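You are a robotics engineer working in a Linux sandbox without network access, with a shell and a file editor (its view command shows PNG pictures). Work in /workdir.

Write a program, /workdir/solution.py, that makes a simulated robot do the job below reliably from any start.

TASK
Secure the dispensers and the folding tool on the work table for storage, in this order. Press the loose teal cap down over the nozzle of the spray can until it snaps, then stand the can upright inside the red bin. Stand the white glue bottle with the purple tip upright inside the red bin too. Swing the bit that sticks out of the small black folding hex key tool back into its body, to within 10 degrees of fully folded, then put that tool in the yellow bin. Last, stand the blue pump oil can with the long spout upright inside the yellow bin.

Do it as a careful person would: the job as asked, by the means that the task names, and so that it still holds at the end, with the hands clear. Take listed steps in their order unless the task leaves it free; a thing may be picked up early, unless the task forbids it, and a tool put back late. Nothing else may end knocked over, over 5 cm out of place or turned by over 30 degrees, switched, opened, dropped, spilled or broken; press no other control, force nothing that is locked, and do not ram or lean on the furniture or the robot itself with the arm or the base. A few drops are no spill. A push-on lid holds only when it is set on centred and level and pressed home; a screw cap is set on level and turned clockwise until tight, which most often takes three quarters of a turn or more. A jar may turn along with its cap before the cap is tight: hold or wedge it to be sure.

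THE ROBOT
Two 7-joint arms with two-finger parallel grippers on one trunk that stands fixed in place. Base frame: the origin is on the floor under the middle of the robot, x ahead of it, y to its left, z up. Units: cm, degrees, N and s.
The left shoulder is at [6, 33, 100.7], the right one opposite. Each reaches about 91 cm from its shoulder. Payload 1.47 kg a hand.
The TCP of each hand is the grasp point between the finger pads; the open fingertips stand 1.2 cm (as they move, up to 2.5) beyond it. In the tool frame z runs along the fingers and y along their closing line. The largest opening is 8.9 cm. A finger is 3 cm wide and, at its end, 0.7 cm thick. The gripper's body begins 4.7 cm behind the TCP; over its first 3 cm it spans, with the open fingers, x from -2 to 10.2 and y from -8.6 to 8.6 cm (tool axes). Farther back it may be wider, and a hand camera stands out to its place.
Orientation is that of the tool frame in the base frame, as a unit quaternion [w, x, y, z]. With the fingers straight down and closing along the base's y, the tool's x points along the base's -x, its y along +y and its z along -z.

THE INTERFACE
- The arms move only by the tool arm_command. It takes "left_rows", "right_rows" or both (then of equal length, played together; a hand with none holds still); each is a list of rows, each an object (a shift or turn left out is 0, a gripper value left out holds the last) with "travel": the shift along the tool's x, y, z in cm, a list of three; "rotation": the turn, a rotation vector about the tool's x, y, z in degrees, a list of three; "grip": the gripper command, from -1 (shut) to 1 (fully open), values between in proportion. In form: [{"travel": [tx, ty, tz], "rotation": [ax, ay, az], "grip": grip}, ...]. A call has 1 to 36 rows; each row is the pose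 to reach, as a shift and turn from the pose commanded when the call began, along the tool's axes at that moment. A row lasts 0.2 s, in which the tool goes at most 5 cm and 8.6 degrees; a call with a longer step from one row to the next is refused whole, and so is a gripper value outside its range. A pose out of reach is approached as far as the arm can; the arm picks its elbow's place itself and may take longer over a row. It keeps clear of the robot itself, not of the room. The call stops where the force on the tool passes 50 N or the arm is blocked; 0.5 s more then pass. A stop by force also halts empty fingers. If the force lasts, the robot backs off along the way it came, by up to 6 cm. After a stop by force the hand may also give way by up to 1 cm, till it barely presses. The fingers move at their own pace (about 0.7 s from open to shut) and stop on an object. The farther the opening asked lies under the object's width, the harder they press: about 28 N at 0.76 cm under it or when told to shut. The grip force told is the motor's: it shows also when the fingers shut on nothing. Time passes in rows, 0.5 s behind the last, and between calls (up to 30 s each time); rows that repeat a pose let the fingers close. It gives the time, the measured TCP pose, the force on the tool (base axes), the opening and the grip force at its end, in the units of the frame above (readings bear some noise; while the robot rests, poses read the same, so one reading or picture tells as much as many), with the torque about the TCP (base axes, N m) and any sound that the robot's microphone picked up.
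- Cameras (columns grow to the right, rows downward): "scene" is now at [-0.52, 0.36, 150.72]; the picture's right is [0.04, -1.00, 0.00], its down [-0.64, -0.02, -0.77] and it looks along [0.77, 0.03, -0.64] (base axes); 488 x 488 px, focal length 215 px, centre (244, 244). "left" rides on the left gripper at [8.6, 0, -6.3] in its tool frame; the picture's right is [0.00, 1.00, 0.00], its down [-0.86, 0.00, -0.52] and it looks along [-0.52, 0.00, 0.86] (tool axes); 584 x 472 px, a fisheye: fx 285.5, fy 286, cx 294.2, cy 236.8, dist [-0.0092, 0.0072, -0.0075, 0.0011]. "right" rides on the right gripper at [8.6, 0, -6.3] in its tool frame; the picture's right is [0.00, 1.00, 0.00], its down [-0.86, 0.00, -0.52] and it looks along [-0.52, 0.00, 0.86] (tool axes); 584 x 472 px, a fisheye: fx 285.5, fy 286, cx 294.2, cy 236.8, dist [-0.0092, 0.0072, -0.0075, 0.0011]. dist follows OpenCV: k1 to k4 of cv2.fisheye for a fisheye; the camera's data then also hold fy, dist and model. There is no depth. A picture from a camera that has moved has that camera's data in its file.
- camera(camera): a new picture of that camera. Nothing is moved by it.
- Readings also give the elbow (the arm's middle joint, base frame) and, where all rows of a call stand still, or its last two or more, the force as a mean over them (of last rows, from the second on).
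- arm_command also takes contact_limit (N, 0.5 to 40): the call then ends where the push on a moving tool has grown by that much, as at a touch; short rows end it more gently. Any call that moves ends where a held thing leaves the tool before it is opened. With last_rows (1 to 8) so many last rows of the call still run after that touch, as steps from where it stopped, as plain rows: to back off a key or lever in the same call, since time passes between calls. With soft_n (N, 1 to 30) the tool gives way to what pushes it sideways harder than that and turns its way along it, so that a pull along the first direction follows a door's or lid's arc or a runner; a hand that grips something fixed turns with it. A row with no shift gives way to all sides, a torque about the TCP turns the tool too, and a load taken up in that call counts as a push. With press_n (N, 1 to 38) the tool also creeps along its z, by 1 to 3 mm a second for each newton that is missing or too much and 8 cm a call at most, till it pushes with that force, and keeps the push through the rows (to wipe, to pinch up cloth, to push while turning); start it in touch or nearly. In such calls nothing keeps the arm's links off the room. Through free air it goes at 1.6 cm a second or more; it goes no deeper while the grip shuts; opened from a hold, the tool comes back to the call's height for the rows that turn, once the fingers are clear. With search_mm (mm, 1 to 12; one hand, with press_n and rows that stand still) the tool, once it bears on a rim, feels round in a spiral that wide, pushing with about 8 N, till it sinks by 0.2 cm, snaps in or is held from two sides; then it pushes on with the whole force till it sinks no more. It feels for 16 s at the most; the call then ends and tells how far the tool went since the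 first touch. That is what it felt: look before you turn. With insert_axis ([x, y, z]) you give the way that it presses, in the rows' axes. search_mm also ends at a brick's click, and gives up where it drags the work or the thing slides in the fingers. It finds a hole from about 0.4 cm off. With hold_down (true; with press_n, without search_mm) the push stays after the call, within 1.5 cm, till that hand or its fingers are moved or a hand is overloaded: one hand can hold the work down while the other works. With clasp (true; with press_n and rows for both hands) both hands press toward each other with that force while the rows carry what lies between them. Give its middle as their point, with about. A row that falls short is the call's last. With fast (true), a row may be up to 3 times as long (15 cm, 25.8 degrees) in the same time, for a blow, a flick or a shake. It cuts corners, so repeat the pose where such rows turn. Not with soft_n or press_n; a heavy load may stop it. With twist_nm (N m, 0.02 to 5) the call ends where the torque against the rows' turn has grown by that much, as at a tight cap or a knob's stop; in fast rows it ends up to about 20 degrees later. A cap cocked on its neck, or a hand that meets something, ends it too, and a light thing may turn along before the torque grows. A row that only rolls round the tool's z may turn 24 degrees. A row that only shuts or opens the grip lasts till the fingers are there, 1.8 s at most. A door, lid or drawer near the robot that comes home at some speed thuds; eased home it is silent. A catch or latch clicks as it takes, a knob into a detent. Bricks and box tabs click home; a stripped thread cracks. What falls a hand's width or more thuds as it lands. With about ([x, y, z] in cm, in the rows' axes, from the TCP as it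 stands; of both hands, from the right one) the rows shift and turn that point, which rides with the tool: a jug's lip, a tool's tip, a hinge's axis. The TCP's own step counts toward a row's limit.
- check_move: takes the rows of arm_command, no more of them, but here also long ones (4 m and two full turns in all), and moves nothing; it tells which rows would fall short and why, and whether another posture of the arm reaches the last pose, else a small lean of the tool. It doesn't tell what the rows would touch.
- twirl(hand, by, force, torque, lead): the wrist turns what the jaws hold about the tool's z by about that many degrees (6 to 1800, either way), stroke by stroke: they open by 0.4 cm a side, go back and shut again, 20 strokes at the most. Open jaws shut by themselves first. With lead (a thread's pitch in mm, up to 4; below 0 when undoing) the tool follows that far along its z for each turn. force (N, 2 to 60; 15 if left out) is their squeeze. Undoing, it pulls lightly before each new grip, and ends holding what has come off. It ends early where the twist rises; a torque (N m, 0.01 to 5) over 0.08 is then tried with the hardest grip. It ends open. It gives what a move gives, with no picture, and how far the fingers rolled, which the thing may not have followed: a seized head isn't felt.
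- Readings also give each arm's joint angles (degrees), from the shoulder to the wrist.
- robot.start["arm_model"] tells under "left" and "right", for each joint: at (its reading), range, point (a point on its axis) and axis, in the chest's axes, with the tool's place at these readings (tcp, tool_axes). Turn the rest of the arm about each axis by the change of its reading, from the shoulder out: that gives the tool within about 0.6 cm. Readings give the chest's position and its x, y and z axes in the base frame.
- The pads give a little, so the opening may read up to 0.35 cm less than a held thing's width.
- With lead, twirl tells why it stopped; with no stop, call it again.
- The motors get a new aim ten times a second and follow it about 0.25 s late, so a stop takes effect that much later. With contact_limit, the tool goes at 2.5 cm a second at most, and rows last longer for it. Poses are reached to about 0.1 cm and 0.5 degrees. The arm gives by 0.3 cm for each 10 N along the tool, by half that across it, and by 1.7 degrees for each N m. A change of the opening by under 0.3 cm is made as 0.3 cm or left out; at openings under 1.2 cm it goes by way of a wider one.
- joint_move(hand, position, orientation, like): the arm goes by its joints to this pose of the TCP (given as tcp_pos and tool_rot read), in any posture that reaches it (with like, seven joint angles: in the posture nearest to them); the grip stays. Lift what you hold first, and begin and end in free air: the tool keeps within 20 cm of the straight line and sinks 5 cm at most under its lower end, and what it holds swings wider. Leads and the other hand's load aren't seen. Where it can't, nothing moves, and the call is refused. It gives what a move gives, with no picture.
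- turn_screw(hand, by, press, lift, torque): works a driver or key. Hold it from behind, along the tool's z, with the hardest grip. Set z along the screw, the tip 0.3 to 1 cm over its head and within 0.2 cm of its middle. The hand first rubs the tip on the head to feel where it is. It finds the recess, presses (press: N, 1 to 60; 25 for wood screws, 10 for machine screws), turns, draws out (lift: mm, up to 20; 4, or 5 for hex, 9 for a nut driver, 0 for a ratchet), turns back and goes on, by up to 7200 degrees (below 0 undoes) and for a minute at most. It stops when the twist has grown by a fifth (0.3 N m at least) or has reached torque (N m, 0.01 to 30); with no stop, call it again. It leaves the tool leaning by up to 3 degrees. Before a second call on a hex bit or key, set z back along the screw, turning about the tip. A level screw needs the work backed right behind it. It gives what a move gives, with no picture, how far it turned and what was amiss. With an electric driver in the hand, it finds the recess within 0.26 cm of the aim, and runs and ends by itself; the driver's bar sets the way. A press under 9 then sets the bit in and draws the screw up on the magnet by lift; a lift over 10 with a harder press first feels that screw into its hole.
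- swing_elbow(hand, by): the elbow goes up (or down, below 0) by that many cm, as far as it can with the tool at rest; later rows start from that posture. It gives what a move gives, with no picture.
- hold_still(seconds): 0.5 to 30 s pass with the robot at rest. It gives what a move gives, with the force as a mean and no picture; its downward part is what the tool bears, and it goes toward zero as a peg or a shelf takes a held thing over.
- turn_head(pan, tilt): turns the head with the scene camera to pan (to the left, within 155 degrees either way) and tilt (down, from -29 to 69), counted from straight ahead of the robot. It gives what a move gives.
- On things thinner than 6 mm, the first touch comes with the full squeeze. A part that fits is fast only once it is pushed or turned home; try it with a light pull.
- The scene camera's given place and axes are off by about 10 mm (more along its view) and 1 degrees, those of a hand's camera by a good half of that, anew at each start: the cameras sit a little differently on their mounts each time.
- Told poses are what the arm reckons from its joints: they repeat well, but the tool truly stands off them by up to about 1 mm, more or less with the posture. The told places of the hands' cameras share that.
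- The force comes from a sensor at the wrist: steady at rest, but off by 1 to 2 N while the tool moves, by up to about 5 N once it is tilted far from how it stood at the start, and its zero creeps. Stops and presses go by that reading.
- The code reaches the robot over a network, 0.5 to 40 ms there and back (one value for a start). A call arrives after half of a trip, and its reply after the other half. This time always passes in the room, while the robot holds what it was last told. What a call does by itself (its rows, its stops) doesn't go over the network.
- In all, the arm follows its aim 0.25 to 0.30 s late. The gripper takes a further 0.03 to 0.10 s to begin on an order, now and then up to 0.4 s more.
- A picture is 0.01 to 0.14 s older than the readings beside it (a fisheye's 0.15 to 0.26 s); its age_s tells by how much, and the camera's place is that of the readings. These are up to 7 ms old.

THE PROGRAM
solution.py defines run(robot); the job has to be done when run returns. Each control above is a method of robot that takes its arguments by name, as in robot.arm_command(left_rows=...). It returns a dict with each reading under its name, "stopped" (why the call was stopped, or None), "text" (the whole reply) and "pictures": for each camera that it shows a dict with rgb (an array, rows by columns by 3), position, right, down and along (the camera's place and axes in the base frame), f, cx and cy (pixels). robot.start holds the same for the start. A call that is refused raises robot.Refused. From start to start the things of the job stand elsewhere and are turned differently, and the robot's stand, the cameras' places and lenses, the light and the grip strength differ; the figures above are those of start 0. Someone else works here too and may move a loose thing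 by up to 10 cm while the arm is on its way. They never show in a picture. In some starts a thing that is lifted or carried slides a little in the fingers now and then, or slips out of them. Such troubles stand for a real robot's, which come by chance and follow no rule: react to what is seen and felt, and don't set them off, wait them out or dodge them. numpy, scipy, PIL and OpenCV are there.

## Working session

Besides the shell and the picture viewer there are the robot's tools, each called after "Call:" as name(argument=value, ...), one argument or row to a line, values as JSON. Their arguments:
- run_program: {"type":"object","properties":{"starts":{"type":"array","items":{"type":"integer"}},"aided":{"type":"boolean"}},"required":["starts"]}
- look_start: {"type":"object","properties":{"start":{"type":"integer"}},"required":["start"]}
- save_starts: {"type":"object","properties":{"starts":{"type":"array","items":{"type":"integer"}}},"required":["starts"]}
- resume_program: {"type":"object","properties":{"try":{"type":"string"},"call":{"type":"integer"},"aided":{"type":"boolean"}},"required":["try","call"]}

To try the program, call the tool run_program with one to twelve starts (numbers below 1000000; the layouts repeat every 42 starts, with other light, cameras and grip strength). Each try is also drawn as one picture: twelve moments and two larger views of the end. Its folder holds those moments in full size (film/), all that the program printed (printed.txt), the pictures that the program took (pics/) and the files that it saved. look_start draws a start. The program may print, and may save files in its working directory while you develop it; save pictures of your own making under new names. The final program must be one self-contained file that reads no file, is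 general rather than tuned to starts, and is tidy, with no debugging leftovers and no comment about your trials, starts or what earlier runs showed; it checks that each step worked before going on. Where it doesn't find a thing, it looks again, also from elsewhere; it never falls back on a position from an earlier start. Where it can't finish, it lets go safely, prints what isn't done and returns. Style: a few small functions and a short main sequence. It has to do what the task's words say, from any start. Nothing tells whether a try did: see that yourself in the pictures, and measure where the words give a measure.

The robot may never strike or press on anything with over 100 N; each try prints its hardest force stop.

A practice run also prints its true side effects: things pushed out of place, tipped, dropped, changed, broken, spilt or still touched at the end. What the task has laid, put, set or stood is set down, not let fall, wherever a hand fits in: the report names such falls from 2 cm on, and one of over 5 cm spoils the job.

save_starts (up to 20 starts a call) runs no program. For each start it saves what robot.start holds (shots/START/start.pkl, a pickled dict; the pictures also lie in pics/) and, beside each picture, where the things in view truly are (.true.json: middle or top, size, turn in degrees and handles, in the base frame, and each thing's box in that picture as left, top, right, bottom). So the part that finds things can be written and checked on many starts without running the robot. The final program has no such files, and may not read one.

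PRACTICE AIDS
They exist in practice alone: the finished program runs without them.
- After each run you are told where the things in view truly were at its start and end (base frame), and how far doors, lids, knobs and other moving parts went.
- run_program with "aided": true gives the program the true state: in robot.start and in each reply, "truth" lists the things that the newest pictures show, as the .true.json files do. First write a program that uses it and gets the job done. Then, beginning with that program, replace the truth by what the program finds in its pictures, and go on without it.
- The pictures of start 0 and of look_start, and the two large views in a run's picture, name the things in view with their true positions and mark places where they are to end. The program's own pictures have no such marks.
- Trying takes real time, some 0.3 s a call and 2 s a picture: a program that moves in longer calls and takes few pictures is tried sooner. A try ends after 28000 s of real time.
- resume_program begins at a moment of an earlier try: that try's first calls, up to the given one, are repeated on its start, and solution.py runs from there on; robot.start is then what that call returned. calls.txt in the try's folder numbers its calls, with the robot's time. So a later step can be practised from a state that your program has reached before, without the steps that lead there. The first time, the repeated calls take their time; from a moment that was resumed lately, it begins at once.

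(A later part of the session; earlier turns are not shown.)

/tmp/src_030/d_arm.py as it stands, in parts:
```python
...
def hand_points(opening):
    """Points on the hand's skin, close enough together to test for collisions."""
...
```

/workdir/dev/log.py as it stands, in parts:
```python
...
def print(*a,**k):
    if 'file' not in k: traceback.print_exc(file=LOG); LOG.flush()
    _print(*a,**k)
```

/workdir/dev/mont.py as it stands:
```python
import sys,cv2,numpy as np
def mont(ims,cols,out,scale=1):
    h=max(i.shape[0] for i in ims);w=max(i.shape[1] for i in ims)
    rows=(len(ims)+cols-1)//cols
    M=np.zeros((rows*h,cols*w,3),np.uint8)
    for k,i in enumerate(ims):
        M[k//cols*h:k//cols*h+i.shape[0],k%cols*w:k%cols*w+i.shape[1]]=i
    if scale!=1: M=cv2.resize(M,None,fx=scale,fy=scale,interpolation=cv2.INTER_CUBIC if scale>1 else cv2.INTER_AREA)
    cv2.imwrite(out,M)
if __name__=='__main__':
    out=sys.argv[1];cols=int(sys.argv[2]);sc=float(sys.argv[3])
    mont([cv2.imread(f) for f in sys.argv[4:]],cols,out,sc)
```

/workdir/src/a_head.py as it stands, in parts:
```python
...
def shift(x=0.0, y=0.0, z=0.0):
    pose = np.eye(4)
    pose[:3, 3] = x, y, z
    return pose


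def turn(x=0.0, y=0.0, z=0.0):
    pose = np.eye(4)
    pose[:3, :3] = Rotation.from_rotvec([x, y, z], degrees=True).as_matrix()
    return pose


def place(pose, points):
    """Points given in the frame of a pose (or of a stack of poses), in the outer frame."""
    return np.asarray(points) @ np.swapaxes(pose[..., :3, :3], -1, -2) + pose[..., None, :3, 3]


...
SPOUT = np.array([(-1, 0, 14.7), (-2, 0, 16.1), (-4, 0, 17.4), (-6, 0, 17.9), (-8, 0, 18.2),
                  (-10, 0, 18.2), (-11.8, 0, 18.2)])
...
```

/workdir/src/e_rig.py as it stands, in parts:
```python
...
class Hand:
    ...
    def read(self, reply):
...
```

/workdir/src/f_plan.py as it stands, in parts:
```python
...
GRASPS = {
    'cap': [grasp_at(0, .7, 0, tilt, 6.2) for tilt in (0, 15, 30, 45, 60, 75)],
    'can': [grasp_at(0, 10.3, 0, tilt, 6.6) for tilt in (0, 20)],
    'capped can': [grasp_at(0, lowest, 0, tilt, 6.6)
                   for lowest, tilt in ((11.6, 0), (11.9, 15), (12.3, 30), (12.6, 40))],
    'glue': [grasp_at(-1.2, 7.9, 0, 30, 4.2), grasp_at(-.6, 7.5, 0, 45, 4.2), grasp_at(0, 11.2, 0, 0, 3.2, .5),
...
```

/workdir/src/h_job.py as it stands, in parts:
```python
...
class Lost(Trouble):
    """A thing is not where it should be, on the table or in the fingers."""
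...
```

```bash
cd /workdir && cat src/f_plan.py src/g_bench.py
```

```text
# ---------------------------------------------------------------- planning

# The room a thing takes, as upright rounded boxes: x, y, half length, half width, radius, top.
WALLS = [(0, 7.4, 11.5, .4, 0, 12.6), (0, -7.4, 11.5, .4, 0, 12.6), (-11.2, 0, .8, 7.4, 0, 12.6),
         (11.5, 0, .4, 7.4, 0, 6.8), (11.5, 6.6, .4, 1, 0, 12.6), (11.5, -6.6, .4, 1, 0, 12.6)]
SOLIDS = {
    'cap': [(0, 0, 0, 0, 3.3, 4.6)],
    'can': [(0, 0, 0, 0, 3.35, 16.2)],
    'capped can': [(0, 0, 0, 0, 3.35, 17.6)],
    'glue': [(0, 0, 0, 0, 3.4, 12.5), (0, 0, 0, 0, 1.5, 17.5)],
    'tool': [(0, 0, 4.1, 2.1, 0, 2.3), (6, 0, 2, 0, .4, 1.5)],
    'oil can': [(0, 0, 0, 0, 3.9, 9), (3, 0, 3, 0, .8, 13.2), (-6, 0, 6, 0, .6, 18.7)],
    'red bin': WALLS + [(-8.3, 0, 0, 4, 1.7, 1.5)],
    'yellow bin': WALLS,
}
# The points of a carried thing that may meet something.
BULK = {
    'cap': lathe((3.3, 0), (3.3, 4.6)),
    'can': lathe((3.35, 0), (2, 0), (3.35, 13), (1, 16.2)),
    'capped can': lathe((3.35, 0), (2, 0), (3.35, 17.6)),
    'glue': np.vstack([lathe((2.2, 0), (1, 0), (2.2, 10), (.2, 17.5)) + [x, 0, 0] for x in (-1.2, 1.2)]),
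    'tool': np.vstack([np.mgrid[-4.1:4.1:9j, -2.05:2.05:5j, 0:2.2:2j].reshape(3, -1).T,
                       np.linspace(HINGE, HINGE + [4.7, 0, 0], 4)]),
    'oil can': np.vstack([lathe((3.9, 0), (2.5, 0), (3.9, 7)), SPOUT - [0, 0, .4],
                          block((.2, .7, 2.4), (.2, .7, 12)) + [6.5, 0, 0]]),
}
HOVER = 6.5     # a hand comes down straight from so far above a grasp
OVER_BIN = 15.5     # and from so far above a place in a bin
BACK = shift(z=-5)  # it comes to a fallen thing from so far back along its fingers
LOW = 2.8       # a load is carried so far above whatever is under it
ABOVE = 15      # the hand that folds the tool comes down from so far above
NEAR = 15      # a thing so near another may be in the way to it
CLEAR = 27      # so far above the table a hand is over everything
SLID = 3        # a load that has slid in the fingers may hang so much lower
EMPTY = .5      # fingers that shut so far hold nothing

Grasp = namedtuple('Grasp', 'pose width cost')


def grasp_at(x, lowest, heading, tilt, width, cost=0.0):
    """A grasp whose fingertips come down to the height lowest."""
    drop = finger_reach(width) * np.cos(np.radians(tilt)) + 1.5 * np.sin(np.radians(tilt))
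    return Grasp(shift(x, 0, lowest + drop) @ pointing(heading, tilt), width, cost + tilt / 200)


def press_at(height, tilt):
    """The shut fingertips on top of something."""
    return Grasp(shift(z=height) @ pointing(0, tilt) @ shift(min(tilt, 1.5), 0, -finger_reach(0)), 0, tilt / 100)


GRASPS = {
    'cap': [grasp_at(0, .7, 0, tilt, 6.2) for tilt in (0, 15, 30, 45, 60, 75)],
    'can': [grasp_at(0, 10.3, 0, tilt, 6.6) for tilt in (0, 20)],
    'capped can': [grasp_at(0, lowest, 0, tilt, 6.6)
                   for lowest, tilt in ((11.6, 0), (11.9, 15), (12.3, 30), (12.6, 40))],
    'glue': [grasp_at(-1.2, 7.9, 0, 30, 4.2), grasp_at(-.6, 7.5, 0, 45, 4.2), grasp_at(0, 11.2, 0, 0, 3.2, .5),
             grasp_at(-.6, 10.6, 0, 15, 3.4, .4), grasp_at(-.6, 9.9, 0, 30, 3.7, .3)]
    + [grasp_at(0, 12.9, heading, tilt, 3, 1.5) for heading in (0, 60, 120) for tilt in (10, 40)],
    'tool': [grasp_at(-.7, .4, heading, tilt, 4.1, .6 - tilt / 50 * (heading / 90 - 1))
             for heading in (0, 180) for tilt in (0, 10, 20, 30)],
    # The fingers may shut on the root of the spout or on the wider pump head just under it.
    'oil can': [grasp_at(-1.6, lowest, 0, tilt, 1.3) for lowest, tilt in ((13, 0), (13, 15), (13.7, 30))]
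    + [grasp_at(-1.6, lowest, 180, tilt, 1.3) for lowest, tilt in ((13, 0), (12.7, 15), (12.4, 30), (12.2, 45))]
    + [grasp_at(.5, 9.55, 180, tilt, 3.9, 1.2) for tilt in (35, 50)],
}
# A tool on its back is held by its tail, as its bit folds in from above.
TAIL_GRASPS = [grasp_at(-2.3, .3, 0, tilt, 4.1) for tilt in (30, 40, 50)]
# Where a fallen thing is gripped to stand it up: frames on its axis, with its width there.
NECKS = {'capped can': [(shift(z=13), 6.6), (shift(z=15), 6.4), (shift(z=10), 6.6)],
         'glue': [(shift(z=13.9), 3), (shift(z=14.7), 3), (shift(z=8.5), 6.6)],
         'oil can': [(shift(*SPOUT[0]) @ turn(y=-30), .9), (shift(*SPOUT[1]) @ turn(y=-45), .9)]}
PRESSES = [press_at(17.7, tilt) for tilt in (0, 15, 30, 45)]


def options(pairs):
    """A stack of poses and their costs."""
    poses, costs = zip(*pairs)
    return np.array(poses), np.array(costs, float)


def stances(name, pose):
    """Poses as which a thing may be taken: it is round, or it rights itself between the pads."""
    if name in ROUND:
        return options((pose @ turn(z=yaw), 0) for yaw in range(0, 360, 10))
    most = 32 if name == 'oil can' else 24
    return options((pose @ turn(z=side + yaw), abs(yaw) / 15)
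                   for side in ((0, 180) if name == 'glue' else (0,)) for yaw in range(-most, most + 1, 8))


def slots(name, pose):
    """Poses for a thing on or in its target; they leave room for the thing that follows."""
    if name == 'cap':
        return stances(name, pose @ shift(z=CAP_SEAT))
    floor = pose @ shift(z=BIN_FLOOR)
    if name == 'tool':
        return options((floor @ shift(x, y, 4.1 * np.sin(np.radians(abs(dip)))) @ turn(z=yaw) @ turn(y=dip),
                        abs(dip) / 40 - abs(x) / 15)
                       for x in (-4, 4.5, 5.5) for y in (-1.8, -.9, 0, .9, 1.8)
                       for yaw in range(0, 360, 15) for dip in (-10, 0, 10))
    if name == 'oil can':
        pairs = [(shift(x, y) @ turn(z=yaw)) for x in (-5.5, -4.5, -3.5, 3.5, 4.5, 5.5, 6.3)
                 for y in (-1.5, 0, 1.5) for yaw in range(0, 360, 12)]
        return options((floor @ spot, max(0, *abs(place(spot, SPOUT)[-1, :2]) - [11, 6.8]) / 5) for spot in pairs)
    xs = (6.2, 6.8) if name == 'capped can' else (-2.4, -1.7)
    return options((floor @ shift(x, y) @ turn(z=yaw), abs(y) / 20)
                   for x in xs for y in (-2, 0, 2) for yaw in range(0, 360, 15))


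def room(points, things, wall):
    """For each row of points, how far it stays from the things and the wall (3 cm at most)."""
    gaps = np.minimum(points[..., 1] - wall, 3)
    for name, pose in things.items():
        near = (points[..., 2] < pose[2, 3] + 22) & (abs(points[..., 0] - pose[0, 3]) < 17) \
            & (abs(points[..., 1] - pose[1, 3]) < 17)
        x, y, z = place(np.linalg.inv(pose), points[near]).T
        for at_x, at_y, length, width, radius, top in SOLIDS[name]:
            aside = np.hypot(np.maximum(abs(x - at_x) - length, 0), np.maximum(abs(y - at_y) - width, 0))
            gaps[near] = np.minimum(gaps[near], np.maximum(aside - radius, abs(z - top / 2) - top / 2))
    return gaps.min(-1)


def merits_of(bench, hand, poses, skin, things, rises):
    """How well a hand fits at each pose and is at ease so far above it; -inf where it is not."""
    if len(poses) > 300:
        halves = np.array_split(poses, 2)
        return np.concatenate([merits_of(bench, hand, half, skin, things, rises) for half in halves])
    margin, merits = np.full(len(poses), 20.), np.full(len(poses), -np.inf)
    for rise in rises:
        margin[margin > 0] = np.minimum(margin[margin > 0], hand.arm.solve(shift(z=rise) @ poses[margin > 0])[1])
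        if not (margin > 0).any():
            return merits
    points = place(poses[margin > 0], skin).astype(np.float32)
    gaps = room(points, things, bench.wall)
    fits = (gaps > .35) & (points[..., 2].min(1) > bench.height - .05)
    beyond = np.maximum(points[..., 0].max(1) - poses[margin > 0, 0, 3] - 6, 0)
    merits[margin > 0] = np.where(fits, 2 * np.sqrt(np.clip(gaps, 0, 2)) - beyond / 25, -np.inf)
    return merits + margin / 25


def rate(bench, hand, choices, grasp, skin, things, hover=HOVER):
    """The poses in which a hand can hold a thing at these choices, and their merits."""
    poses = choices[0] @ grasp.pose
    merits = merits_of(bench, hand, poses, skin, things, (hover, 0)) - choices[1] - grasp.cost
    merits -= sum(3 * (apart(poses, pose) < 2) * (angle(poses, pose) < 14) for pose in bench.tried)
    return poses[merits > -np.inf], merits[merits > -np.inf]


def best_move(starts, goals):
    """The merit and the two poses of the best move from rated starts to rated goals, or None."""
    a, b = starts[0][:, None], goals[0][None]
    merits = starts[1][:, None] + goals[1] - angle(a, b) / 120 - apart(a, b) / 60
    if merits.size:
        i, j = np.unravel_index(np.argmax(merits), merits.shape)
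        return merits[i, j], starts[0][i], goals[0][j]


def leaning(pose):
    """An upright frame at a pose whose x points to where the pose's z leans."""
    return shift(*pose[:3, 3]) @ turn(z=np.degrees(np.arctan2(pose[1, 2], pose[0, 2])))


def neck_grasps(name, pose, neck, width):
    """Grasps of a fallen thing, each as it is taken and as it is held in the end, and their costs.

    Until the thing is half up, its neck may pivot between fingers that close on a level line.
    """
    frame, skin = leaning(pose @ neck) @ turn(y=lean_of(pose @ neck)), hand_points(width + 2)
    kinds = [(roll, 0) for roll in range(-90, 91, 30)] + [(0, lean_of(pose) / 2)]
    hands, costs = options(
        ([frame @ turn(z=roll) @ pointing(0, tilt) @ turn(z=flip) @ shift(z=past - finger_reach(width))
          for tilt in (first, first - lag)], abs(roll) / 90 + lag / 35 - 2 * past)
        for (roll, lag), first, flip, past in itertools.product(kinds, range(0, 91, 15), (0, 180), (1.2, .5)))
    fine = room(place(hands, skin[skin[:, 2] < -1]), {name: pose}, -200).min(1) > .1
    return np.linalg.inv(pose) @ hands[fine], costs[fine]


def rightings(name, pose, floor):
    """Ways on which a fallen thing comes upright with its foot kept low, and their costs."""
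    frame, floor = leaning(pose), max(floor, place(pose, BULK[name][:48])[:, 2].min())
    for slide, side, yaw, rest in itertools.product((-2, 0, 3, 7), (-2, 0, 2), range(-90, 91, 30), (0, 9)):
        rise = turn(y=rest - lean_of(pose))
        goal = frame @ shift(slide, side) @ turn(z=yaw) @ rise @ np.linalg.inv(frame) @ pose
        way = spread(np.array([pose, goal]), 7)
        way[1:, 2, 3] += floor + .5 - place(way[1:], BULK[name])[..., 2].min(1)
        yield way, np.hypot(slide, side) / 15 + abs(yaw) / 150 + rest / 12


def skin_of(name, grasp, opening):
    """The points of a hand and of the thing that it carries."""
    return np.vstack([hand_points(opening), place(np.linalg.inv(grasp.pose), BULK[name])])


def column(arm, pose, top):
    """Poses from a pose up to the height top, drawn in or out as far as the arm needs."""
    heights = np.linspace(0, top - pose[2, 3], 2 + int(abs(top - pose[2, 3]) / 4))[1:]
    bearing = np.radians(arm.azimuth(pose))
    pulls = sorted(np.arange(-15, 26), key=abs)
    poses = np.array([[shift(-pull * np.cos(bearing), -pull * np.sin(bearing), height) @ pose
                       for pull in pulls] for height in heights])
    margins = arm.solve(poses.reshape(-1, 4, 4))[1].reshape(len(heights), -1)
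    needed = np.minimum(np.minimum(heights - HOVER, 6)[:, None], margins.max(1, keepdims=True))
    return [row[np.argmax(fine)] for row, fine in zip(poses, margins >= needed)]


def arc(arm, a, b):
    """Poses from a to b that turn about the upright the way round that the wrist allows."""
    def heading(pose):
        return (yaw_of(pose @ turn(z=90)) + 90 - arm.azimuth(pose) + 180) % 360 - 180 + arm.azimuth(pose)

    swing = heading(b) - heading(a)
    unturned = spread(np.array([a, spun(b, -swing)]), 50)
    return np.array([spun(pose, yaw) for pose, yaw in zip(unturned, np.linspace(0, swing, 50))])


def spun(pose, yaw):
    """A pose turned about the upright through its own origin."""
    return shift(*pose[:3, 3]) @ turn(z=yaw) @ shift(*-pose[:3, 3]) @ pose


def shortfall(poses, skin, skyline):
    """How much higher each pose would have to be for its skin to stay over a skyline."""
    points = place(poses, skin)
    cells = np.clip((points[..., :2] - GRID[0, 0]).round().astype(int), 0, np.subtract(skyline.shape, 1))
    return (skyline[cells[..., 0], cells[..., 1]] - points[..., 2]).max(1)


def low_way(poses, skin, skyline):
    """Rows along the poses that keep as low as the skyline lets them and come down straight at the end."""
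    way, heights = poses.copy(), poses[:, 2, 3] + shortfall(poses, skin, skyline)
    way[:, 2, 3] = 0
    marks = mileage(way)
    heights[[0, -1]] = np.maximum(heights, poses[:, 2, 3])[[0, -1]]
    way[:, 2, 3] = (heights - 2 * np.maximum(abs(marks[:, None] - marks) - 1, 0)).max(1)
    return np.concatenate([path([poses[0], *way]), way[-1:], path([way[-1], poses[-1]])])


def within_reach(arm, rows, grasp):
    """The rows, leant toward the shoulder about the load's foot wherever the arm would be stretched."""
    rows = rows.copy()
    for _ in range(8):
        joints, margins = arm.solve(rows)
        far = (joints[:, 3] < 30) | (margins < -90)
        if not far.any():
            break
        for row in np.flatnonzero(far):
            foot = shift(*(rows[row] @ np.linalg.inv(grasp.pose))[:3, 3]) @ turn(z=arm.azimuth(rows[row]))
            rows[row] = foot @ turn(y=-3) @ np.linalg.inv(foot) @ rows[row]
    return np.concatenate([rows[:1], *(path(pair, 4.5) for pair in zip(rows, rows[1:]))])


# ---------------------------------------------------------------- the work table

# Poses of the left hand for an overview, from the table's front edge: position, heading and
# tilt. The right hand mirrors them.
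OVERVIEW = [((6, 12, 35), -45, 15), ((10, 14, 34), -30, 50), ((14, 28, 34), 45, 10),
            ((8, 44, 35), 35, 42), ((0, 33, 40), 0, 25)]
GRID = np.dstack(np.mgrid[10:110., -90:80.])
SEEN = .55      # the share of its outline that must show for a thing to count as found
SEEN_AGAIN = .35    # and the share that will do where it was expected
FALLEN = 11     # a thing that leans by more does not stand


class Bench:
    """The two hands and what is known of the table before them."""

    def __init__(self, robot):
        self.hands = Hand(robot, 'left'), Hand(robot, 'right')
        self.things = {}    # the pose of each thing
        self.tried = []     # poses that a hand had better not aim for again
        self.height = self.area = self.wall = self.free = self.clutter = None

    def other(self, hand):
        return self.hands[hand is self.hands[0]]

    def busy(self):
        return [hand for hand in self.hands if hand.load]

    def heard(self, sound):
        return any(sound in hand.heard for hand in self.hands)

    def park(self, hand):
        pose = shift(36, 42 * hand.arm.sign, 112) @ pointing(15 * hand.arm.sign, 5)
        if apart(hand.pose, pose) > 2:
            hand.swing(pose)

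    def views_from(self, hand, poses):
        self.park(self.other(hand))
        views = []
        for pose in poses:
            hand.swing(pose)
            views.append(hand.look())
        return views

    def overview(self, hand):
        front, sign = np.clip(self.area[0], 33, 50), hand.arm.sign
        return self.views_from(hand, [shift(front + x, sign * y, self.height + z) @ pointing(sign * heading, tilt)
                                      for (x, y, z), heading, tilt in OVERVIEW])

    def survey(self):
        """Calibrate the cameras, measure the table and get a first idea of where things are."""
        for hand in self.hands:
            hand.glide(shift(z=max(0, 112 - hand.pose[2, 3])) @ hand.pose)
        first = self.views_from(self.hands[0], [shift(40, y, 112) @ pointing(0, 35) for y in (10, 22, 34)])
        self.measure_top(first, calibrate(first)[1])
        views, points = [], []
        for hand in self.hands:
            own = self.overview(hand)
            hand.mount, seen = calibrate(own)
            views, points = views + own, points + [seen]
        bare = self.measure_top(views, np.vstack(points))
        for name in ('red bin', 'yellow bin', 'oil can', 'glue', 'cap', 'can', 'tool'):
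            self.things[name], quality = recognise(name, views, self.height, self.area, self.taken(name))
            if quality < SEEN_AGAIN:
                self.locate(name)
        self.free, self.clutter = self.free_spots(bare), self.measure_clutter(views)

    def measure_top(self, views, points):
        """Find the table's height, its edges and the wall on its right; gives where it is bare."""
        self.height = table_height(points)
        x, y = GRID.transpose(2, 0, 1)
        rich, wood = (share(views, tint, np.dstack([x, y, 0 * x + self.height])) for tint in ('rich wood', 'wood'))
        front = front_edge(rich > .35)
        right = right_edge(wood[(x[:, 0] > front) & (x[:, 0] < front + 55)])
        self.area, self.wall = (front, front + 55, right, 70), right - 7
        return (wood > .35) & (x >= front - 1) & (y >= right)

    def free_spots(self, bare):
        """Places on the table with no clutter near them."""
        for pose in self.taken(None):
            bare |= np.linalg.norm(GRID - pose[:2, 3], axis=2) < 5
        free = cv2.erode(bare.astype(np.uint8), cv2.getStructuringElement(cv2.MORPH_ELLIPSE, (13, 13)))
        return GRID[::3, ::3][free[::3, ::3] > 0]

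    def measure_clutter(self, views):
        """How high other things stand among the job's: as high as no view sees the table through them."""
        x, y = GRID.transpose(2, 0, 1)
        feet, span = np.dstack([x, y, 0 * x + self.height]), [pose[1, 3] for pose in self.things.values()]
        hidden = np.array([share(views, 'wood', feet + [0, 0, z]) < .3 for z in range(1, 30)])
        known = binary_fill_holes(room(feet[:, :, None], self.things, -200) < 3)
        among = (x > self.area[0] + 3) & (y > min(span)) & (y < max(span)) & ~known
        tops = np.maximum(np.cumprod(hidden, 0).sum(0), 1.2 * hidden[:17].sum(0)) * among
        return cv2.dilate(cv2.medianBlur(np.uint8(tops), 3), np.ones((7, 7), np.uint8))

    def skyline(self, name):
        """For each cell of GRID, the height that a thing has to stay over while it is carried."""
        points = np.moveaxis(np.mgrid[10:110., -90:80., 0:22.], 0, -1) + [0, 0, self.height]
        blocked = room(points[..., None, :], self.without(name), -200) < 1.8
        return self.height + LOW + np.maximum((blocked * np.arange(-1, 21)).max(2), self.clutter)

    def taken(self, name):
        """The poses of the small things other than this one."""
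        return [pose for other, pose in self.things.items() if other != name and 'bin' not in other]

    def without(self, *names):
        return {name: pose for name, pose in self.things.items() if name not in names}

    def spot(self, name, views, radius, least=SEEN):
        """A thing's pose if the views show it on the table within a radius of where it was, else None."""
        was, limits = upright(name, self.things[name]), np.reshape(self.area, (2, 2)) + [-3, 3]
        was[2, 3] = self.floor(name)
        area = np.ravel([np.clip(np.clip(at, *ends) + [-radius, radius], *ends)
                         for at, ends in zip(was[:2, 3], limits)])
        pose, quality = recognise(name, views, was[2, 3], area, [] if 'bin' in name else self.taken(name), was)
        if name in TARGETS and len(views) > 1 and quality < .8:
            fallen, better = recognise_fallen(name, views, was[2, 3], area)
            plain = better > max(quality + .04, least + (.1 if name == 'tool' else -.1))
            if plain and lean_of(fallen) > (50 if name == 'cap' else FALLEN):
                return fallen
        stayed = apart(pose, self.things[name]) < 1.8 and 'bin' not in name
        return pose if quality > (SEEN_AGAIN if stayed else least) else None

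    def note(self, name, pose):
        """Take down a thing's new pose; what is in a bin goes along with it."""
        motion = pose @ np.linalg.inv(self.things[name])
        if 'bin' in name and angle(pose, self.things[name]) < 90:
            for other in [other for other in self.things if self.inside(other, name)]:
                self.things[other] = upright(other, motion @ self.things[other])
        self.things[name] = pose

    def inside(self, name, container):
        x, y, _ = (np.linalg.inv(self.things[container]) @ self.things[name])[:3, 3]
        return 'bin' not in name and abs(x) < 10 and abs(y) < 6

    def stowed(self, name):
        return self.inside(name, 'red bin') or self.inside(name, 'yellow bin')

    def floor(self, name):
        return self.height + BIN_FLOOR * self.stowed(name)

    def views_over(self, name, aside):
        """Two views down on a thing, taken so far to either side of it."""
        middle = place(self.things[name], [(0, 0, 8 * (name in NECKS))])[0]
        hand, chosen = self.hands[int(middle[1] < -2)], []
        over = shift(*middle[:2], self.height + CLEAR) @ turn(z=hand.arm.azimuth(shift(*middle)))
        for side in (aside, -aside):
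            poses = np.array([over @ shift(-aside - back, side) @ pointing(0, tilt)
                              for back in (-3, 3, 9, -10, 16) for tilt in (28, 15, 42, 0)])
            poses[:, 1, 3] = np.maximum(poses[:, 1, 3], self.wall + 11)
            chosen.append(poses[np.argmax(np.minimum(hand.arm.solve(poses)[1], 8))])
        return self.views_from(hand, chosen)

    def look_at(self, name):
        """Find a thing near where it was, from more sides unless it plainly stands; gives the views."""
        views = []
        for aside in 6.5, 11:
            views += self.views_over(name, aside)
            if (pose := self.spot(name, views, 2.3 * aside)) is not None:
                self.note(name, pose)
                if lean_of(pose) < FALLEN or len(views) > 2:
                    return views

    def locate(self, name):
        """Find a thing anew, if need be anywhere on the table; gives the views of it."""
        if views := self.look_at(name):
            return views
        pose = self.spot(name, sum(map(self.overview, self.hands), []), 70, SEEN / 2)
        if pose is not None:
            self.note(name, pose)
            if views := self.look_at(name):
                return views
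        raise Trouble(f'the {name} cannot be found')


def front_edge(wood):
    """The x at which the table begins in a mask over GRID; a row of things may cut its top in two."""
    solid = cv2.morphologyEx(wood.astype(np.uint8), cv2.MORPH_OPEN, np.ones((7, 7), np.uint8))
    _, labels, pieces, _ = cv2.connectedComponentsWithStats(solid)
    sizes = pieces[1:, cv2.CC_STAT_AREA]
    top = np.isin(labels, 1 + np.flatnonzero(sizes >= min(sizes.max(), 1100)))
    return np.percentile([GRID[on, 0, 0].min() for on in top.T if on.any()], 15)


def right_edge(wood):
    """The y at which rows of GRID most sharply cease to be wood; a brown door frame lies beyond it."""
    drop = np.convolve((wood ** 3).mean(0), [1, 1, 1, 0, -1, -1, -1], 'valid')
    ys = GRID[0, 3:-3, 1]
    return ys[np.argmax(drop * (ys < 0))]


def upright(name, pose):
    return shift(*pose[:3, 3]) @ turn(z=0 if name in ROUND else yaw_of(pose))
```

```bash
cd /workdir && sed -n 236,243p runs/051_start140/calls.txt | cut -c1-400; echo; sed -n 320,326p runs/051_start140/calls.txt | cut -c1-400; cat dev/load.py; ls runs/051_start140/pics | sed -n 100,140p | tr '\n' ' '
```

```text
236 331.1 s camera
237 337.1 s joint_move
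238 337.8 s arm_command
239 338.7 s arm_command
240 341.8 s arm_command
241 343.0 s arm_command
242 345.6 s joint_move
243 347.4 s joint_move

320 463.5 s arm_command
321 464.5 s hold_still
322 464.5 s camera
323 467.5 s arm_command
324 468.8 s arm_command
325 471.0 s joint_move
326 473.0 s joint_move
exec(open('/workdir/dev/x.py').read())
from mont import mont
def survey(s):
    S,AT=pickle.load(open(f'/workdir/runs/009_start{s}/S.pkl','rb')); T=truthpose(AT)
    V=[]
    for h in ('left','right'):
        vs=[View(x,np.zeros(6),8.9) for x in S if x['hand']==h]
        calibrate(vs); V+=vs
    return V,T
def rectify(v,P,xr,zr,res=.05):
    x,z=np.meshgrid(np.arange(*xr,res),np.arange(*zr,res)[::-1])
    pts=place(P,np.dstack([x,0*x,z]))
    im=(sample(v.rgb,v.project(pts))[...,::-1]*255).astype(np.uint8).copy()
    for k in range(int(xr[0]),int(xr[1])+1):
        if k%2==0: cv2.line(im,(int((k-xr[0])/res),0),(int((k-xr[0])/res),6 if k else 20),(255,255,255))
    for k in range(int(zr[0]),int(zr[1])+1):
        if k%2==0: cv2.line(im,(0,int((zr[1]-k)/res)),(6 if k else 20,int((zr[1]-k)/res)),(255,255,255))
    return im
def rec(run):
    REC,VIEWS=pickle.load(open(f'/workdir/runs/{run}/rec.pkl','rb')); cache={}
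    def views(r): 
        for c in r['calls']:
            if c not in cache: cache[c]=View(*VIEWS[c])
        return [cache[c] for c in r['calls']]
    return REC,views
def u8(x):
    x=np.clip(x,0,1)*255
    return (x[...,::-1] if x.ndim==3 else np.dstack([x]*3)).astype(np.uint8).copy()
226_left.png 234_left.json 234_left.png 237_left.json 237_left.png 240_left.json 240_left.png 243_left.json 243_left.png 247_left.json 247_left.png 250_left.json 250_left.png 254_right.json 254_right.png 257_right.json 257_right.png 263_right.json 263_right.png 267_right.json 267_right.png 270_right.json 270_right.png 280_left.json 280_left.png 283_left.json 283_left.png 287_right.json 287_right.png 290_right.json 290_right.png 296_right.json 296_right.png 300_right.json 300_right.png 303_right.json 303_right.png 313_left.json 313_left.png 316_left.json 316_left.png 
```

```bash
cd /workdir && cat dev/log.py
```

```text
# development logging, wrapped round the program's functions
import pickle,time,traceback
np.set_printoptions(precision=2,suppress=True,linewidth=150)
LOG=open('log.txt','w'); TRUTH={}; KEYS={}; REC=[]; NOW=[0]; CALLS=[0]
def lg(*a):
    print(f'[{CALLS[0]} {NOW[0]:.0f}s]',*a,file=LOG,flush=True)
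def tname(t):
    n=t['name']
    if n=='parts bin': return 'yellow bin' if t['centre'][1]>20 else 'red bin'
    return {'lid':'cap','contact cleaner can':'can','glue bottle':'glue','oil can':'oil can','folding hex key tool':'tool'}.get(n)
def tpose(n):
    t=TRUTH.get('can' if n=='capped can' else n)
    if not t: return None
    P=shift(*t['centre'][:2],t['foot_top_z'][0])@turn(z=t['yaw'])
    return P@{'oil can':shift(2.9),'tool':turn(z=90),'red bin':turn(z=-90),'yellow bin':turn(z=-90)}.get(n,np.eye(4))
class Spy:
    def __init__(s,r): s.r=r; s.start=r.start; s.Refused=r.Refused; s.note(r.start,'start')
    def note(s,o,k):
        NOW[0]=o.get('time_s',NOW[0])
        for t in o.get('truth') or []:
            if t['name'].startswith('fold-out'): TRUTH['bit']=t
            if 'now' in t and 'key' in t['name']: KEYS[t['name']]=t['now']
            if 'centre' in t and 'size' in t and tname(t): TRUTH[tname(t)]=t
        st=o.get('stopped'); hd=o['text'].partition('heard:')[2].strip()
        if st and 'changed by as much' not in st or hd: lg('  !!',k,st and st[:60],hd.split('\n')[0])
        for w in ('short','out of reach'):
            if w in o['text']: lg('  !! text',[l for l in o['text'].split('\n') if w in l][0][:200]); break
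    def __getattr__(s,k):
        def f(**kw):
            try: o=getattr(s.r,k)(**kw)
            except s.r.Refused as e: CALLS[0]+=1; lg('  !! refused',k,str(e)[:300]); raise
            CALLS[0]+=1; s.note(o,k); return o
        return f
_View=View.__init__
def _vi(s,picture,mount,opening,load=None):
    _View(s,picture,mount,opening,load); s.args=(picture,np.array(mount),opening,load); s.call=CALLS[0]
View.__init__=_vi
_rem=View.remount
def _rm(s,m): _rem(s,m); s.mount=np.array(m)
View.remount=_rm
_rec=recognise
def recognise(name,views,height,area,taken,expected=None):
    p,q=_rec(name,views,height,area,taken,expected); T=tpose(name); e=''
    if T is not None: e=f"err {(p-T)[:2,3]}"+('' if name in ROUND else f" {(yaw_of(p)-yaw_of(T)+180)%360-180:.1f}")+f" ttilt {TRUTH['can' if name=='capped can' else name]['tilt']}"
    f='' if name in ROUND else f"face {facing(name,p,views):.2f}/{facing(name,p@turn(z=180),views):.2f} yaw {yaw_of(p):.0f} tilt {np.degrees(np.arccos(min(1,p[2,2]))):.0f}"
    if name=='tool': f+=f' bit {bit_sign(views,p):.2f} keys {key_sign(views,p,-1):.2f} tbit {TRUTH.get("bit",{}).get("now")}'
    lg(f'  see {name} n{len(views)} q {q:.2f} {p[:3,3]}',f,'' if expected is None else f'moved {apart(p,expected):.1f}',e)
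    REC.append(dict(name=name,calls=[v.call for v in views],height=height,area=area,taken=taken,expected=expected,true=T,truth=dict(TRUTH),pose=p,q=q))
    for v in views: VIEWS[v.call]=(v.args[0],v.mount,*v.args[2:])
    return p,q
VIEWS={}
def wrap(name,fmt=None):
    f=globals()[name]
    def g(*a,**k):
        t=time.process_time()
        try: r=f(*a,**k)
        except Exception as e:
            lg(name,'raised',repr(e)); raise
        lg(name,fmt(r,*a) if fmt else '',f'({time.process_time()-t:.0f}s)'); return r
    globals()[name]=g
def hs(h): return f"{h.side[0]} {h.pose[:3,3]} w {h.opening} F {h.force} q {np.round(h.reply[h.side+'_joint angles']).astype(int)}"
def gi(n,g): return [k for k,x in enumerate(GRASPS[n]+TAIL_GRASPS) if x.pose is g.pose]
wrap('plan',lambda r,b,n,spots,*a:f"{n} {getattr(spots,'__name__','folding')} "+(f"{r[0].side} grasp {gi(n,r[1])} gap {room(place(r[2],hand_points(r[1].width+2))[None],b.without(n),b.wall)[0]:.1f}" if r else 'NONE'))
wrap('pick',lambda r,b,n,h,*a:hs(h)); wrap('carry',lambda r,b,h,*a:hs(h)); wrap('set_down',lambda r,b,h,*a:f'{r} {hs(h)}')
wrap('press_cap',lambda r,b:str(b.heard('snap'))); wrap('fold',lambda r,b,*a:f"{r} bit {TRUTH.get('bit',{}).get('now')} keys {list(KEYS.values())} depth {DEPTH}"); wrap('make_room'); wrap('put_home',lambda r,*a:str(r)); wrap('put_aside')
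_ch=check_hold
def check_hold(b,h,*k):
    n,g=h.load; T=tpose(n)
    lg('  hold',n,h.side[0],'w',h.opening,'F',h.force,'z',round(h.pose[2,3]-g.pose[2,3]-b.height,2))
    return _ch(b,h,*k)
_wt=way_to
def way_to(b,h,goal):
    rows=_wt(b,h,goal); f=(rows@np.linalg.inv(h.load[1].pose))[:,:3,3]-[b.area[0],0,b.height]
    lg(f"  way {h.load[0]} rows {len(rows)} high {(f[:,2]>6).sum()} top {f[:,2].max():.0f} x {f[0,0]:.0f}/{f[:,0].max():.0f}/{f[-1,0]:.0f} m {h.arm.solve(rows)[1].min():.0f}"); return rows
_lg=let_go
def let_go(b,h,*a,**k):
    lg('  let_go',h.load[0],'w',h.opening,'z',round(height_of(b,h),2),'at',h.pose[:2,3]); return _lg(b,h,*a,**k)
_sv=Bench.survey
def _s(b):
    _sv(b); lg('height',round(b.height,2),'area',np.array(b.area),'free',len(b.free),[h.mount for h in b.hands])
Bench.survey=_s
_run=run
def run(robot):
    t=time.time()
    try: _run(Spy(robot))
    except Exception: traceback.print_exc(file=LOG); LOG.flush(); raise
    finally:
        lg('real',round(time.time()-t)); pickle.dump((REC,VIEWS),open('rec.pkl','wb'))
_rf=recognise_fallen
MID={'glue':(0,0,8.75),'oil can':(-2.9,0,9.3),'capped can':(0,0,8.1),'cap':(0,0,2.3),'tool':(0,0,1.1)}
def recognise_fallen(name,views,*a):
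    p,q=_rf(name,views,*a); t=TRUTH.get('can' if name=='capped can' else name)
    lg(f'  see fallen {name} n{len(views)} q {q:.2f} lean {lean_of(p):.0f}',t and f"ttilt {t['tilt']} err {place(p,[MID[name]])[0]-t['centre']}"); return p,q
wrap('plan_righting',lambda r,b,n,*a:r and f"{n} {r[0].side} w {r[1].width} tilts {(180-lean_of(r[2][[0,3,-1]])).round()} slope {np.degrees(np.arcsin(r[2][0,2,1])):.0f} m {r[0].arm.solve(r[2])[1].min():.0f}")
wrap('drag',lambda r,b,n,h,p,pull:f'{h.side} pull {pull[:2,3]} tilt {180-lean_of(p):.0f}'); wrap('grab',lambda r,b,n,h,*a:hs(h)); wrap('stand_up')
_rf2=recognise_fallen
def recognise_fallen(name,views,height,area):
    REC.append(dict(name=name,fallen=True,calls=[v.call for v in views],height=height,area=area,truth=dict(TRUTH),t=TRUTH.get('can' if name=='capped can' else name),true=None))
    for v in views: VIEWS[v.call]=(v.args[0],v.mount,*v.args[2:])
    return _rf2(name,views,height,area)
DEPTH=[0]
_sw=sweep
def sweep(p,frame):
    lg(f'  sweep at {frame[:3,3]} pitch {np.degrees(np.arcsin(frame[2,0])):.0f} yaw {np.degrees(np.arctan2(-frame[0,1],frame[1,1])):.0f}'); g=p.glide; DEPTH[0]=None
    def glide(*a,**k):
        r=g(*a,**k)
        if k.get('contact_limit')==4: DEPTH[0]=round(apart(frame@SWEEP[-1],p.pose),2)
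        return r
    p.glide=glide
    try: return _sw(p,frame)
    finally: del p.glide
_print=print
def print(*a,**k):
    if 'file' not in k: traceback.print_exc(file=LOG); LOG.flush()
    _print(*a,**k)
```

```bash
cd /workdir && ls runs/051_start140/pics | sed -n 140,200p | tr '\n' ' '; ls runs/051_start140/; cat dev/mont.py; python3 - <<'E'
import cv2,numpy as np,glob
fs=['263_right','296_right','300_right','303_right']
ims=[cv2.imread(f'runs/051_start140/pics/{f}.png') for f in fs]
cv2.imwrite('/tmp/a.png',np.vstack([np.hstack(ims[:2]),np.hstack(ims[2:])]))
E
```

```text
316_left.png 320_right.json 320_right.png 324_right.json 324_right.png 329_right.json 329_right.png 333_right.json 333_right.png 336_right.json 336_right.png 346_left.json 346_left.png 349_left.json 349_left.png 353_right.json 353_right.png 356_right.json 356_right.png 362_right.json 362_right.png 368_left.json 368_left.png 371_left.json 371_left.png 375_right.json 375_right.png 379_right.json 379_right.png 384_right.json 384_right.png 390_left.json 390_left.png 393_left.json 393_left.png 398_right.json 398_right.png 401_right.json 401_right.png 406_right.json 406_right.png 413_left.json 413_left.png 416_left.json 416_left.png 420_right.json 420_right.png 423_right.json 423_right.png 428_right.json 428_right.png 435_left.json 435_left.png 438_left.json 438_left.png 442_right.json 442_right.png 445_right.json 445_right.png 450_right.json 450_right.png calls.txt
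film
film.png
log.txt
pics
printed.txt
rec.pkl
solution.py
import sys,cv2,numpy as np
def mont(ims,cols,out,scale=1):
    h=max(i.shape[0] for i in ims);w=max(i.shape[1] for i in ims)
    rows=(len(ims)+cols-1)//cols
    M=np.zeros((rows*h,cols*w,3),np.uint8)
    for k,i in enumerate(ims):
        M[k//cols*h:k//cols*h+i.shape[0],k%cols*w:k%cols*w+i.shape[1]]=i
    if scale!=1: M=cv2.resize(M,None,fx=scale,fy=scale,interpolation=cv2.INTER_CUBIC if scale>1 else cv2.INTER_AREA)
    cv2.imwrite(out,M)
if __name__=='__main__':
    out=sys.argv[1];cols=int(sys.argv[2]);sc=float(sys.argv[3])
    mont([cv2.imread(f) for f in sys.argv[4:]],cols,out,sc)
```

View /tmp/a.png

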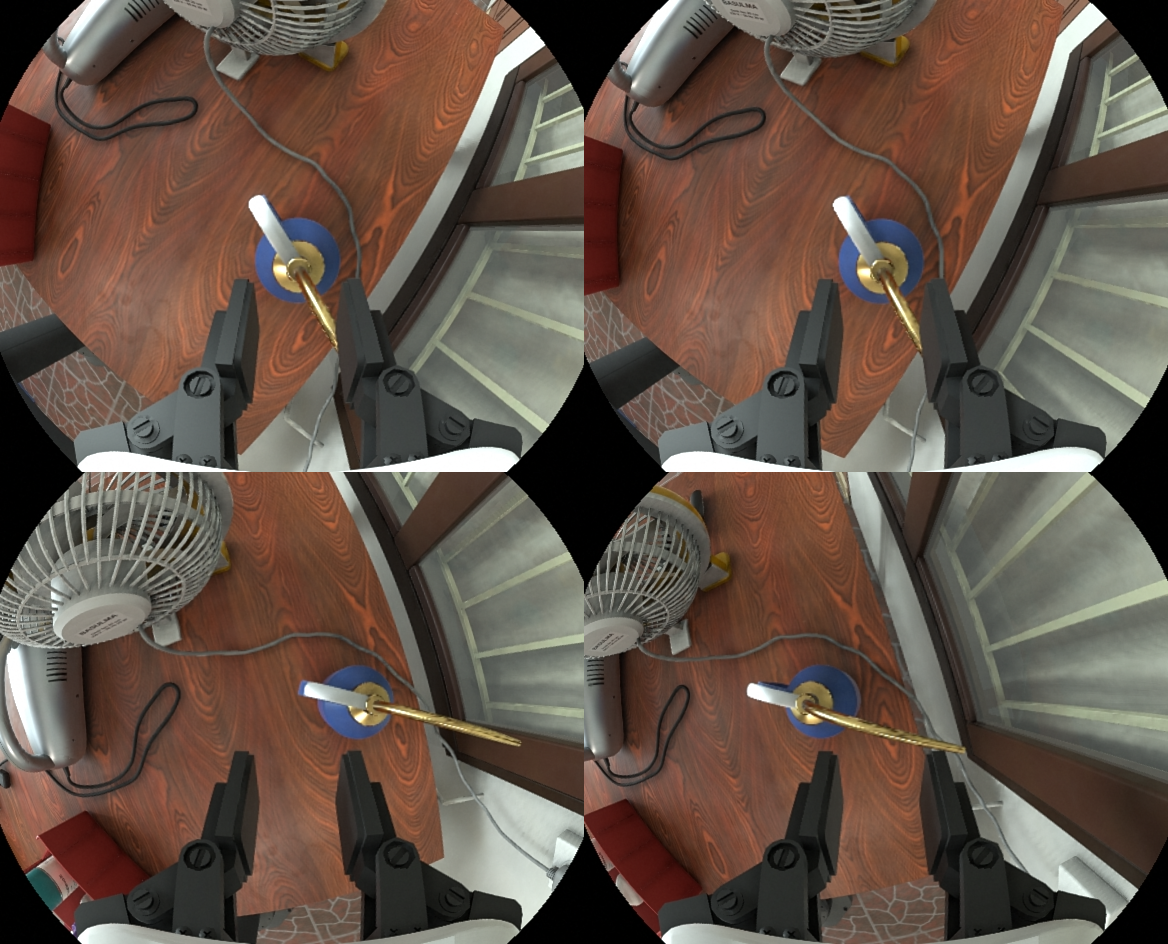

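```bash
cd /workdir && grep -c "grab raised Lost('something is in the way to the oil" runs/0[3-5]*/log.txt | grep -v ":0"; cat dev/x.py | head -20; cat > /tmp/t.py <<'E'
exec(open('/workdir/dev/load.py').read())
sp=np.vstack([np.linspace(a,b,8) for a,b in zip(SPOUT,SPOUT[1:])])
lev=np.linspace((0,0,13),(6.3,0,12.8),12)
for k,g in enumerate(GRASPS['oil can']):
    print(k, 'width',g.width)
    for op in (g.width+2,g.width+3,g.width+4,g.width+5):
        row=[]
        for yaw in range(0,33,8):
            d=[]
            for what,r in ((sp,.4),(lev,.7)):
                P=np.vstack([place(shift(z=z)@turn(z=yaw)@g.pose,hand_points(op)) for z in np.arange(0,6.5,.25)])
                d.append(np.linalg.norm(P[:,None]-what[None],axis=2).min()-r)
            row.append('%5.2f/%5.2f'%tuple(d))
        print('   op %.1f'%op,'  '.join(row))
E
python3 /tmp/t.py
```

```text
runs/036_start56/log.txt:1
runs/043_start98/log.txt:1
runs/051_start140/log.txt:11
# experiment harness: loads the source pieces
import glob,pickle,sys,time
for _f in sorted(glob.glob('/workdir/src/*.py')): exec(compile(open(_f).read(),_f,'exec'))
np.set_printoptions(precision=2,suppress=True,linewidth=150)
sys.path.insert(0,'/workdir/dev')
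def truthpose(AT):
    T={}
    for t in AT:
        if 'centre' not in t or 'yaw' not in t: continue
        c=t['centre']; P=shift(c[0],c[1],t['foot_top_z'][0])@turn(z=t['yaw']); n=t['name']
        if n=='parts bin': T['yellow bin' if c[1]>20 else 'red bin']=P@turn(z=-90)
        if n=='lid': T['cap']=P
        if n=='contact cleaner can': T['can']=P
        if n=='glue bottle': T['glue']=P
        if n=='oil can': T['oil can']=P@shift(2.9)
        if n=='folding hex key tool': T['tool']=P@turn(z=90)
    return T
def say(h,tag=''):
    r=h.reply; print(tag,h.side,h.pose[:3,3],'F',h.force,'w',h.opening,'gf',r[h.side+'_grip_force'],'q',np.round(r[h.side+'_joint angles']),r['stopped'],[l for l in r['text'].split('\n') if 'ound' in l or 'lick' in l])
def at(p,R):
0 width 1.3
   op 3.3  1.25/ 0.95   0.81/ 0.95   0.33/ 0.93  -0.14/ 0.85  -0.29/ 0.77
   op 4.3  1.75/ 1.46   1.30/ 1.46   0.82/ 1.40   0.30/ 1.32  -0.21/ 1.19
   op 5.3  2.23/ 1.97   1.79/ 1.97   1.29/ 1.89   0.76/ 1.79   0.21/ 1.63
   op 6.3  2.23/ 2.49   2.16/ 2.48   1.78/ 2.40   1.22/ 2.26   0.63/ 2.08
1 width 1.3
   op 3.3  1.25/ 1.11   0.75/ 1.08   0.20/ 1.00  -0.30/ 0.87  -0.35/ 0.73
   op 4.3  1.47/ 1.60   1.24/ 1.57   0.68/ 1.46   0.11/ 1.32  -0.34/ 1.16
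   op 5.3  1.47/ 2.12   1.39/ 2.09   1.16/ 1.96   0.56/ 1.82  -0.04/ 1.61
   op 6.3  1.47/ 2.65   1.39/ 2.62   1.33/ 2.49   1.01/ 2.32   0.36/ 2.10
2 width 1.3
   op 3.3  1.07/ 1.52   0.72/ 1.52   0.15/ 1.52  -0.21/ 1.52  -0.25/ 1.52
   op 4.3  1.07/ 1.96   0.99/ 1.96   0.60/ 1.96   0.02/ 1.96  -0.27/ 1.89
   op 5.3  1.07/ 2.46   0.99/ 2.46   0.93/ 2.46   0.42/ 2.45  -0.07/ 2.33
   op 6.3  1.07/ 2.98   0.99/ 2.98   0.93/ 2.98   0.84/ 2.94   0.20/ 2.81
3 width 1.3
   op 3.3  1.25/ 0.95   0.81/ 0.95   0.33/ 0.93  -0.14/ 0.85  -0.29/ 0.77
   op 4.3  1.75/ 1.46   1.30/ 1.46   0.82/ 1.40   0.30/ 1.32  -0.21/ 1.19
   op 5.3  2.20/ 1.97   1.79/ 1.97   1.29/ 1.89   0.76/ 1.79   0.21/ 1.63
   op 6.3  2.20/ 2.49   2.13/ 2.48   1.78/ 2.40   1.22/ 2.26   0.63/ 2.08
4 width 1.3
   op 3.3  1.25/ 1.12   0.73/ 1.12   0.18/ 1.12  -0.28/ 1.12  -0.30/ 1.10
   op 4.3  1.75/ 1.58   1.22/ 1.58   0.66/ 1.58   0.09/ 1.58  -0.33/ 1.51
   op 5.3  2.25/ 2.05   1.72/ 2.05   1.15/ 2.05   0.55/ 2.02  -0.06/ 1.94
   op 6.3  2.75/ 2.53   2.22/ 2.53   1.64/ 2.53   1.03/ 2.46   0.40/ 2.34
5 width 1.3
   op 3.3  1.25/ 1.28   0.66/ 1.28   0.07/ 1.28  -0.32/ 1.28  -0.28/ 1.28
   op 4.3  1.75/ 1.72   1.16/ 1.72   0.54/ 1.72  -0.09/ 1.72  -0.28/ 1.67
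   op 5.3  2.25/ 2.15   1.67/ 2.15   1.05/ 2.15   0.40/ 2.15  -0.26/ 2.09
   op 6.3  2.75/ 2.62   2.18/ 2.62   1.55/ 2.62   0.89/ 2.59   0.22/ 2.49
6 width 1.3
   op 3.3  1.25/ 1.31   0.62/ 1.31  -0.01/ 1.31  -0.36/ 1.31  -0.27/ 1.26
   op 4.3  1.75/ 1.74   1.13/ 1.74   0.48/ 1.74  -0.19/ 1.71  -0.28/ 1.64
   op 5.3  2.25/ 2.17   1.64/ 2.17   0.99/ 2.17   0.31/ 2.14  -0.24/ 2.01
   op 6.3  2.75/ 2.63   2.15/ 2.63   1.50/ 2.63   0.82/ 2.55   0.11/ 2.39
7 width 3.9
   op 5.9  2.55/ 1.20   2.25/ 1.13   1.91/ 1.15   1.51/ 0.87   1.08/ 0.40
   op 6.9  2.96/ 1.20   2.77/ 1.13   2.42/ 1.15   2.02/ 1.19   1.57/ 0.78
   op 7.9  2.96/ 1.20   2.91/ 1.13   2.85/ 1.15   2.55/ 1.19   2.09/ 1.15
   op 8.9  2.96/ 1.20   2.91/ 1.13   2.85/ 1.15   2.78/ 1.19   2.63/ 1.20
8 width 3.9
   op 5.9  2.55/-0.02   2.24/-0.24   1.87/-0.26   1.45/-0.24   1.01/-0.04
   op 6.9  3.05/-0.02   2.75/-0.24   2.39/-0.26   1.98/-0.24   1.52/ 0.07
   op 7.9  3.55/-0.02   3.28/-0.24   2.94/-0.26   2.53/-0.24   2.07/ 0.07
   op 8.9  3.81/-0.02   3.78/-0.24   3.50/-0.26   3.10/-0.24   2.64/ 0.07
```

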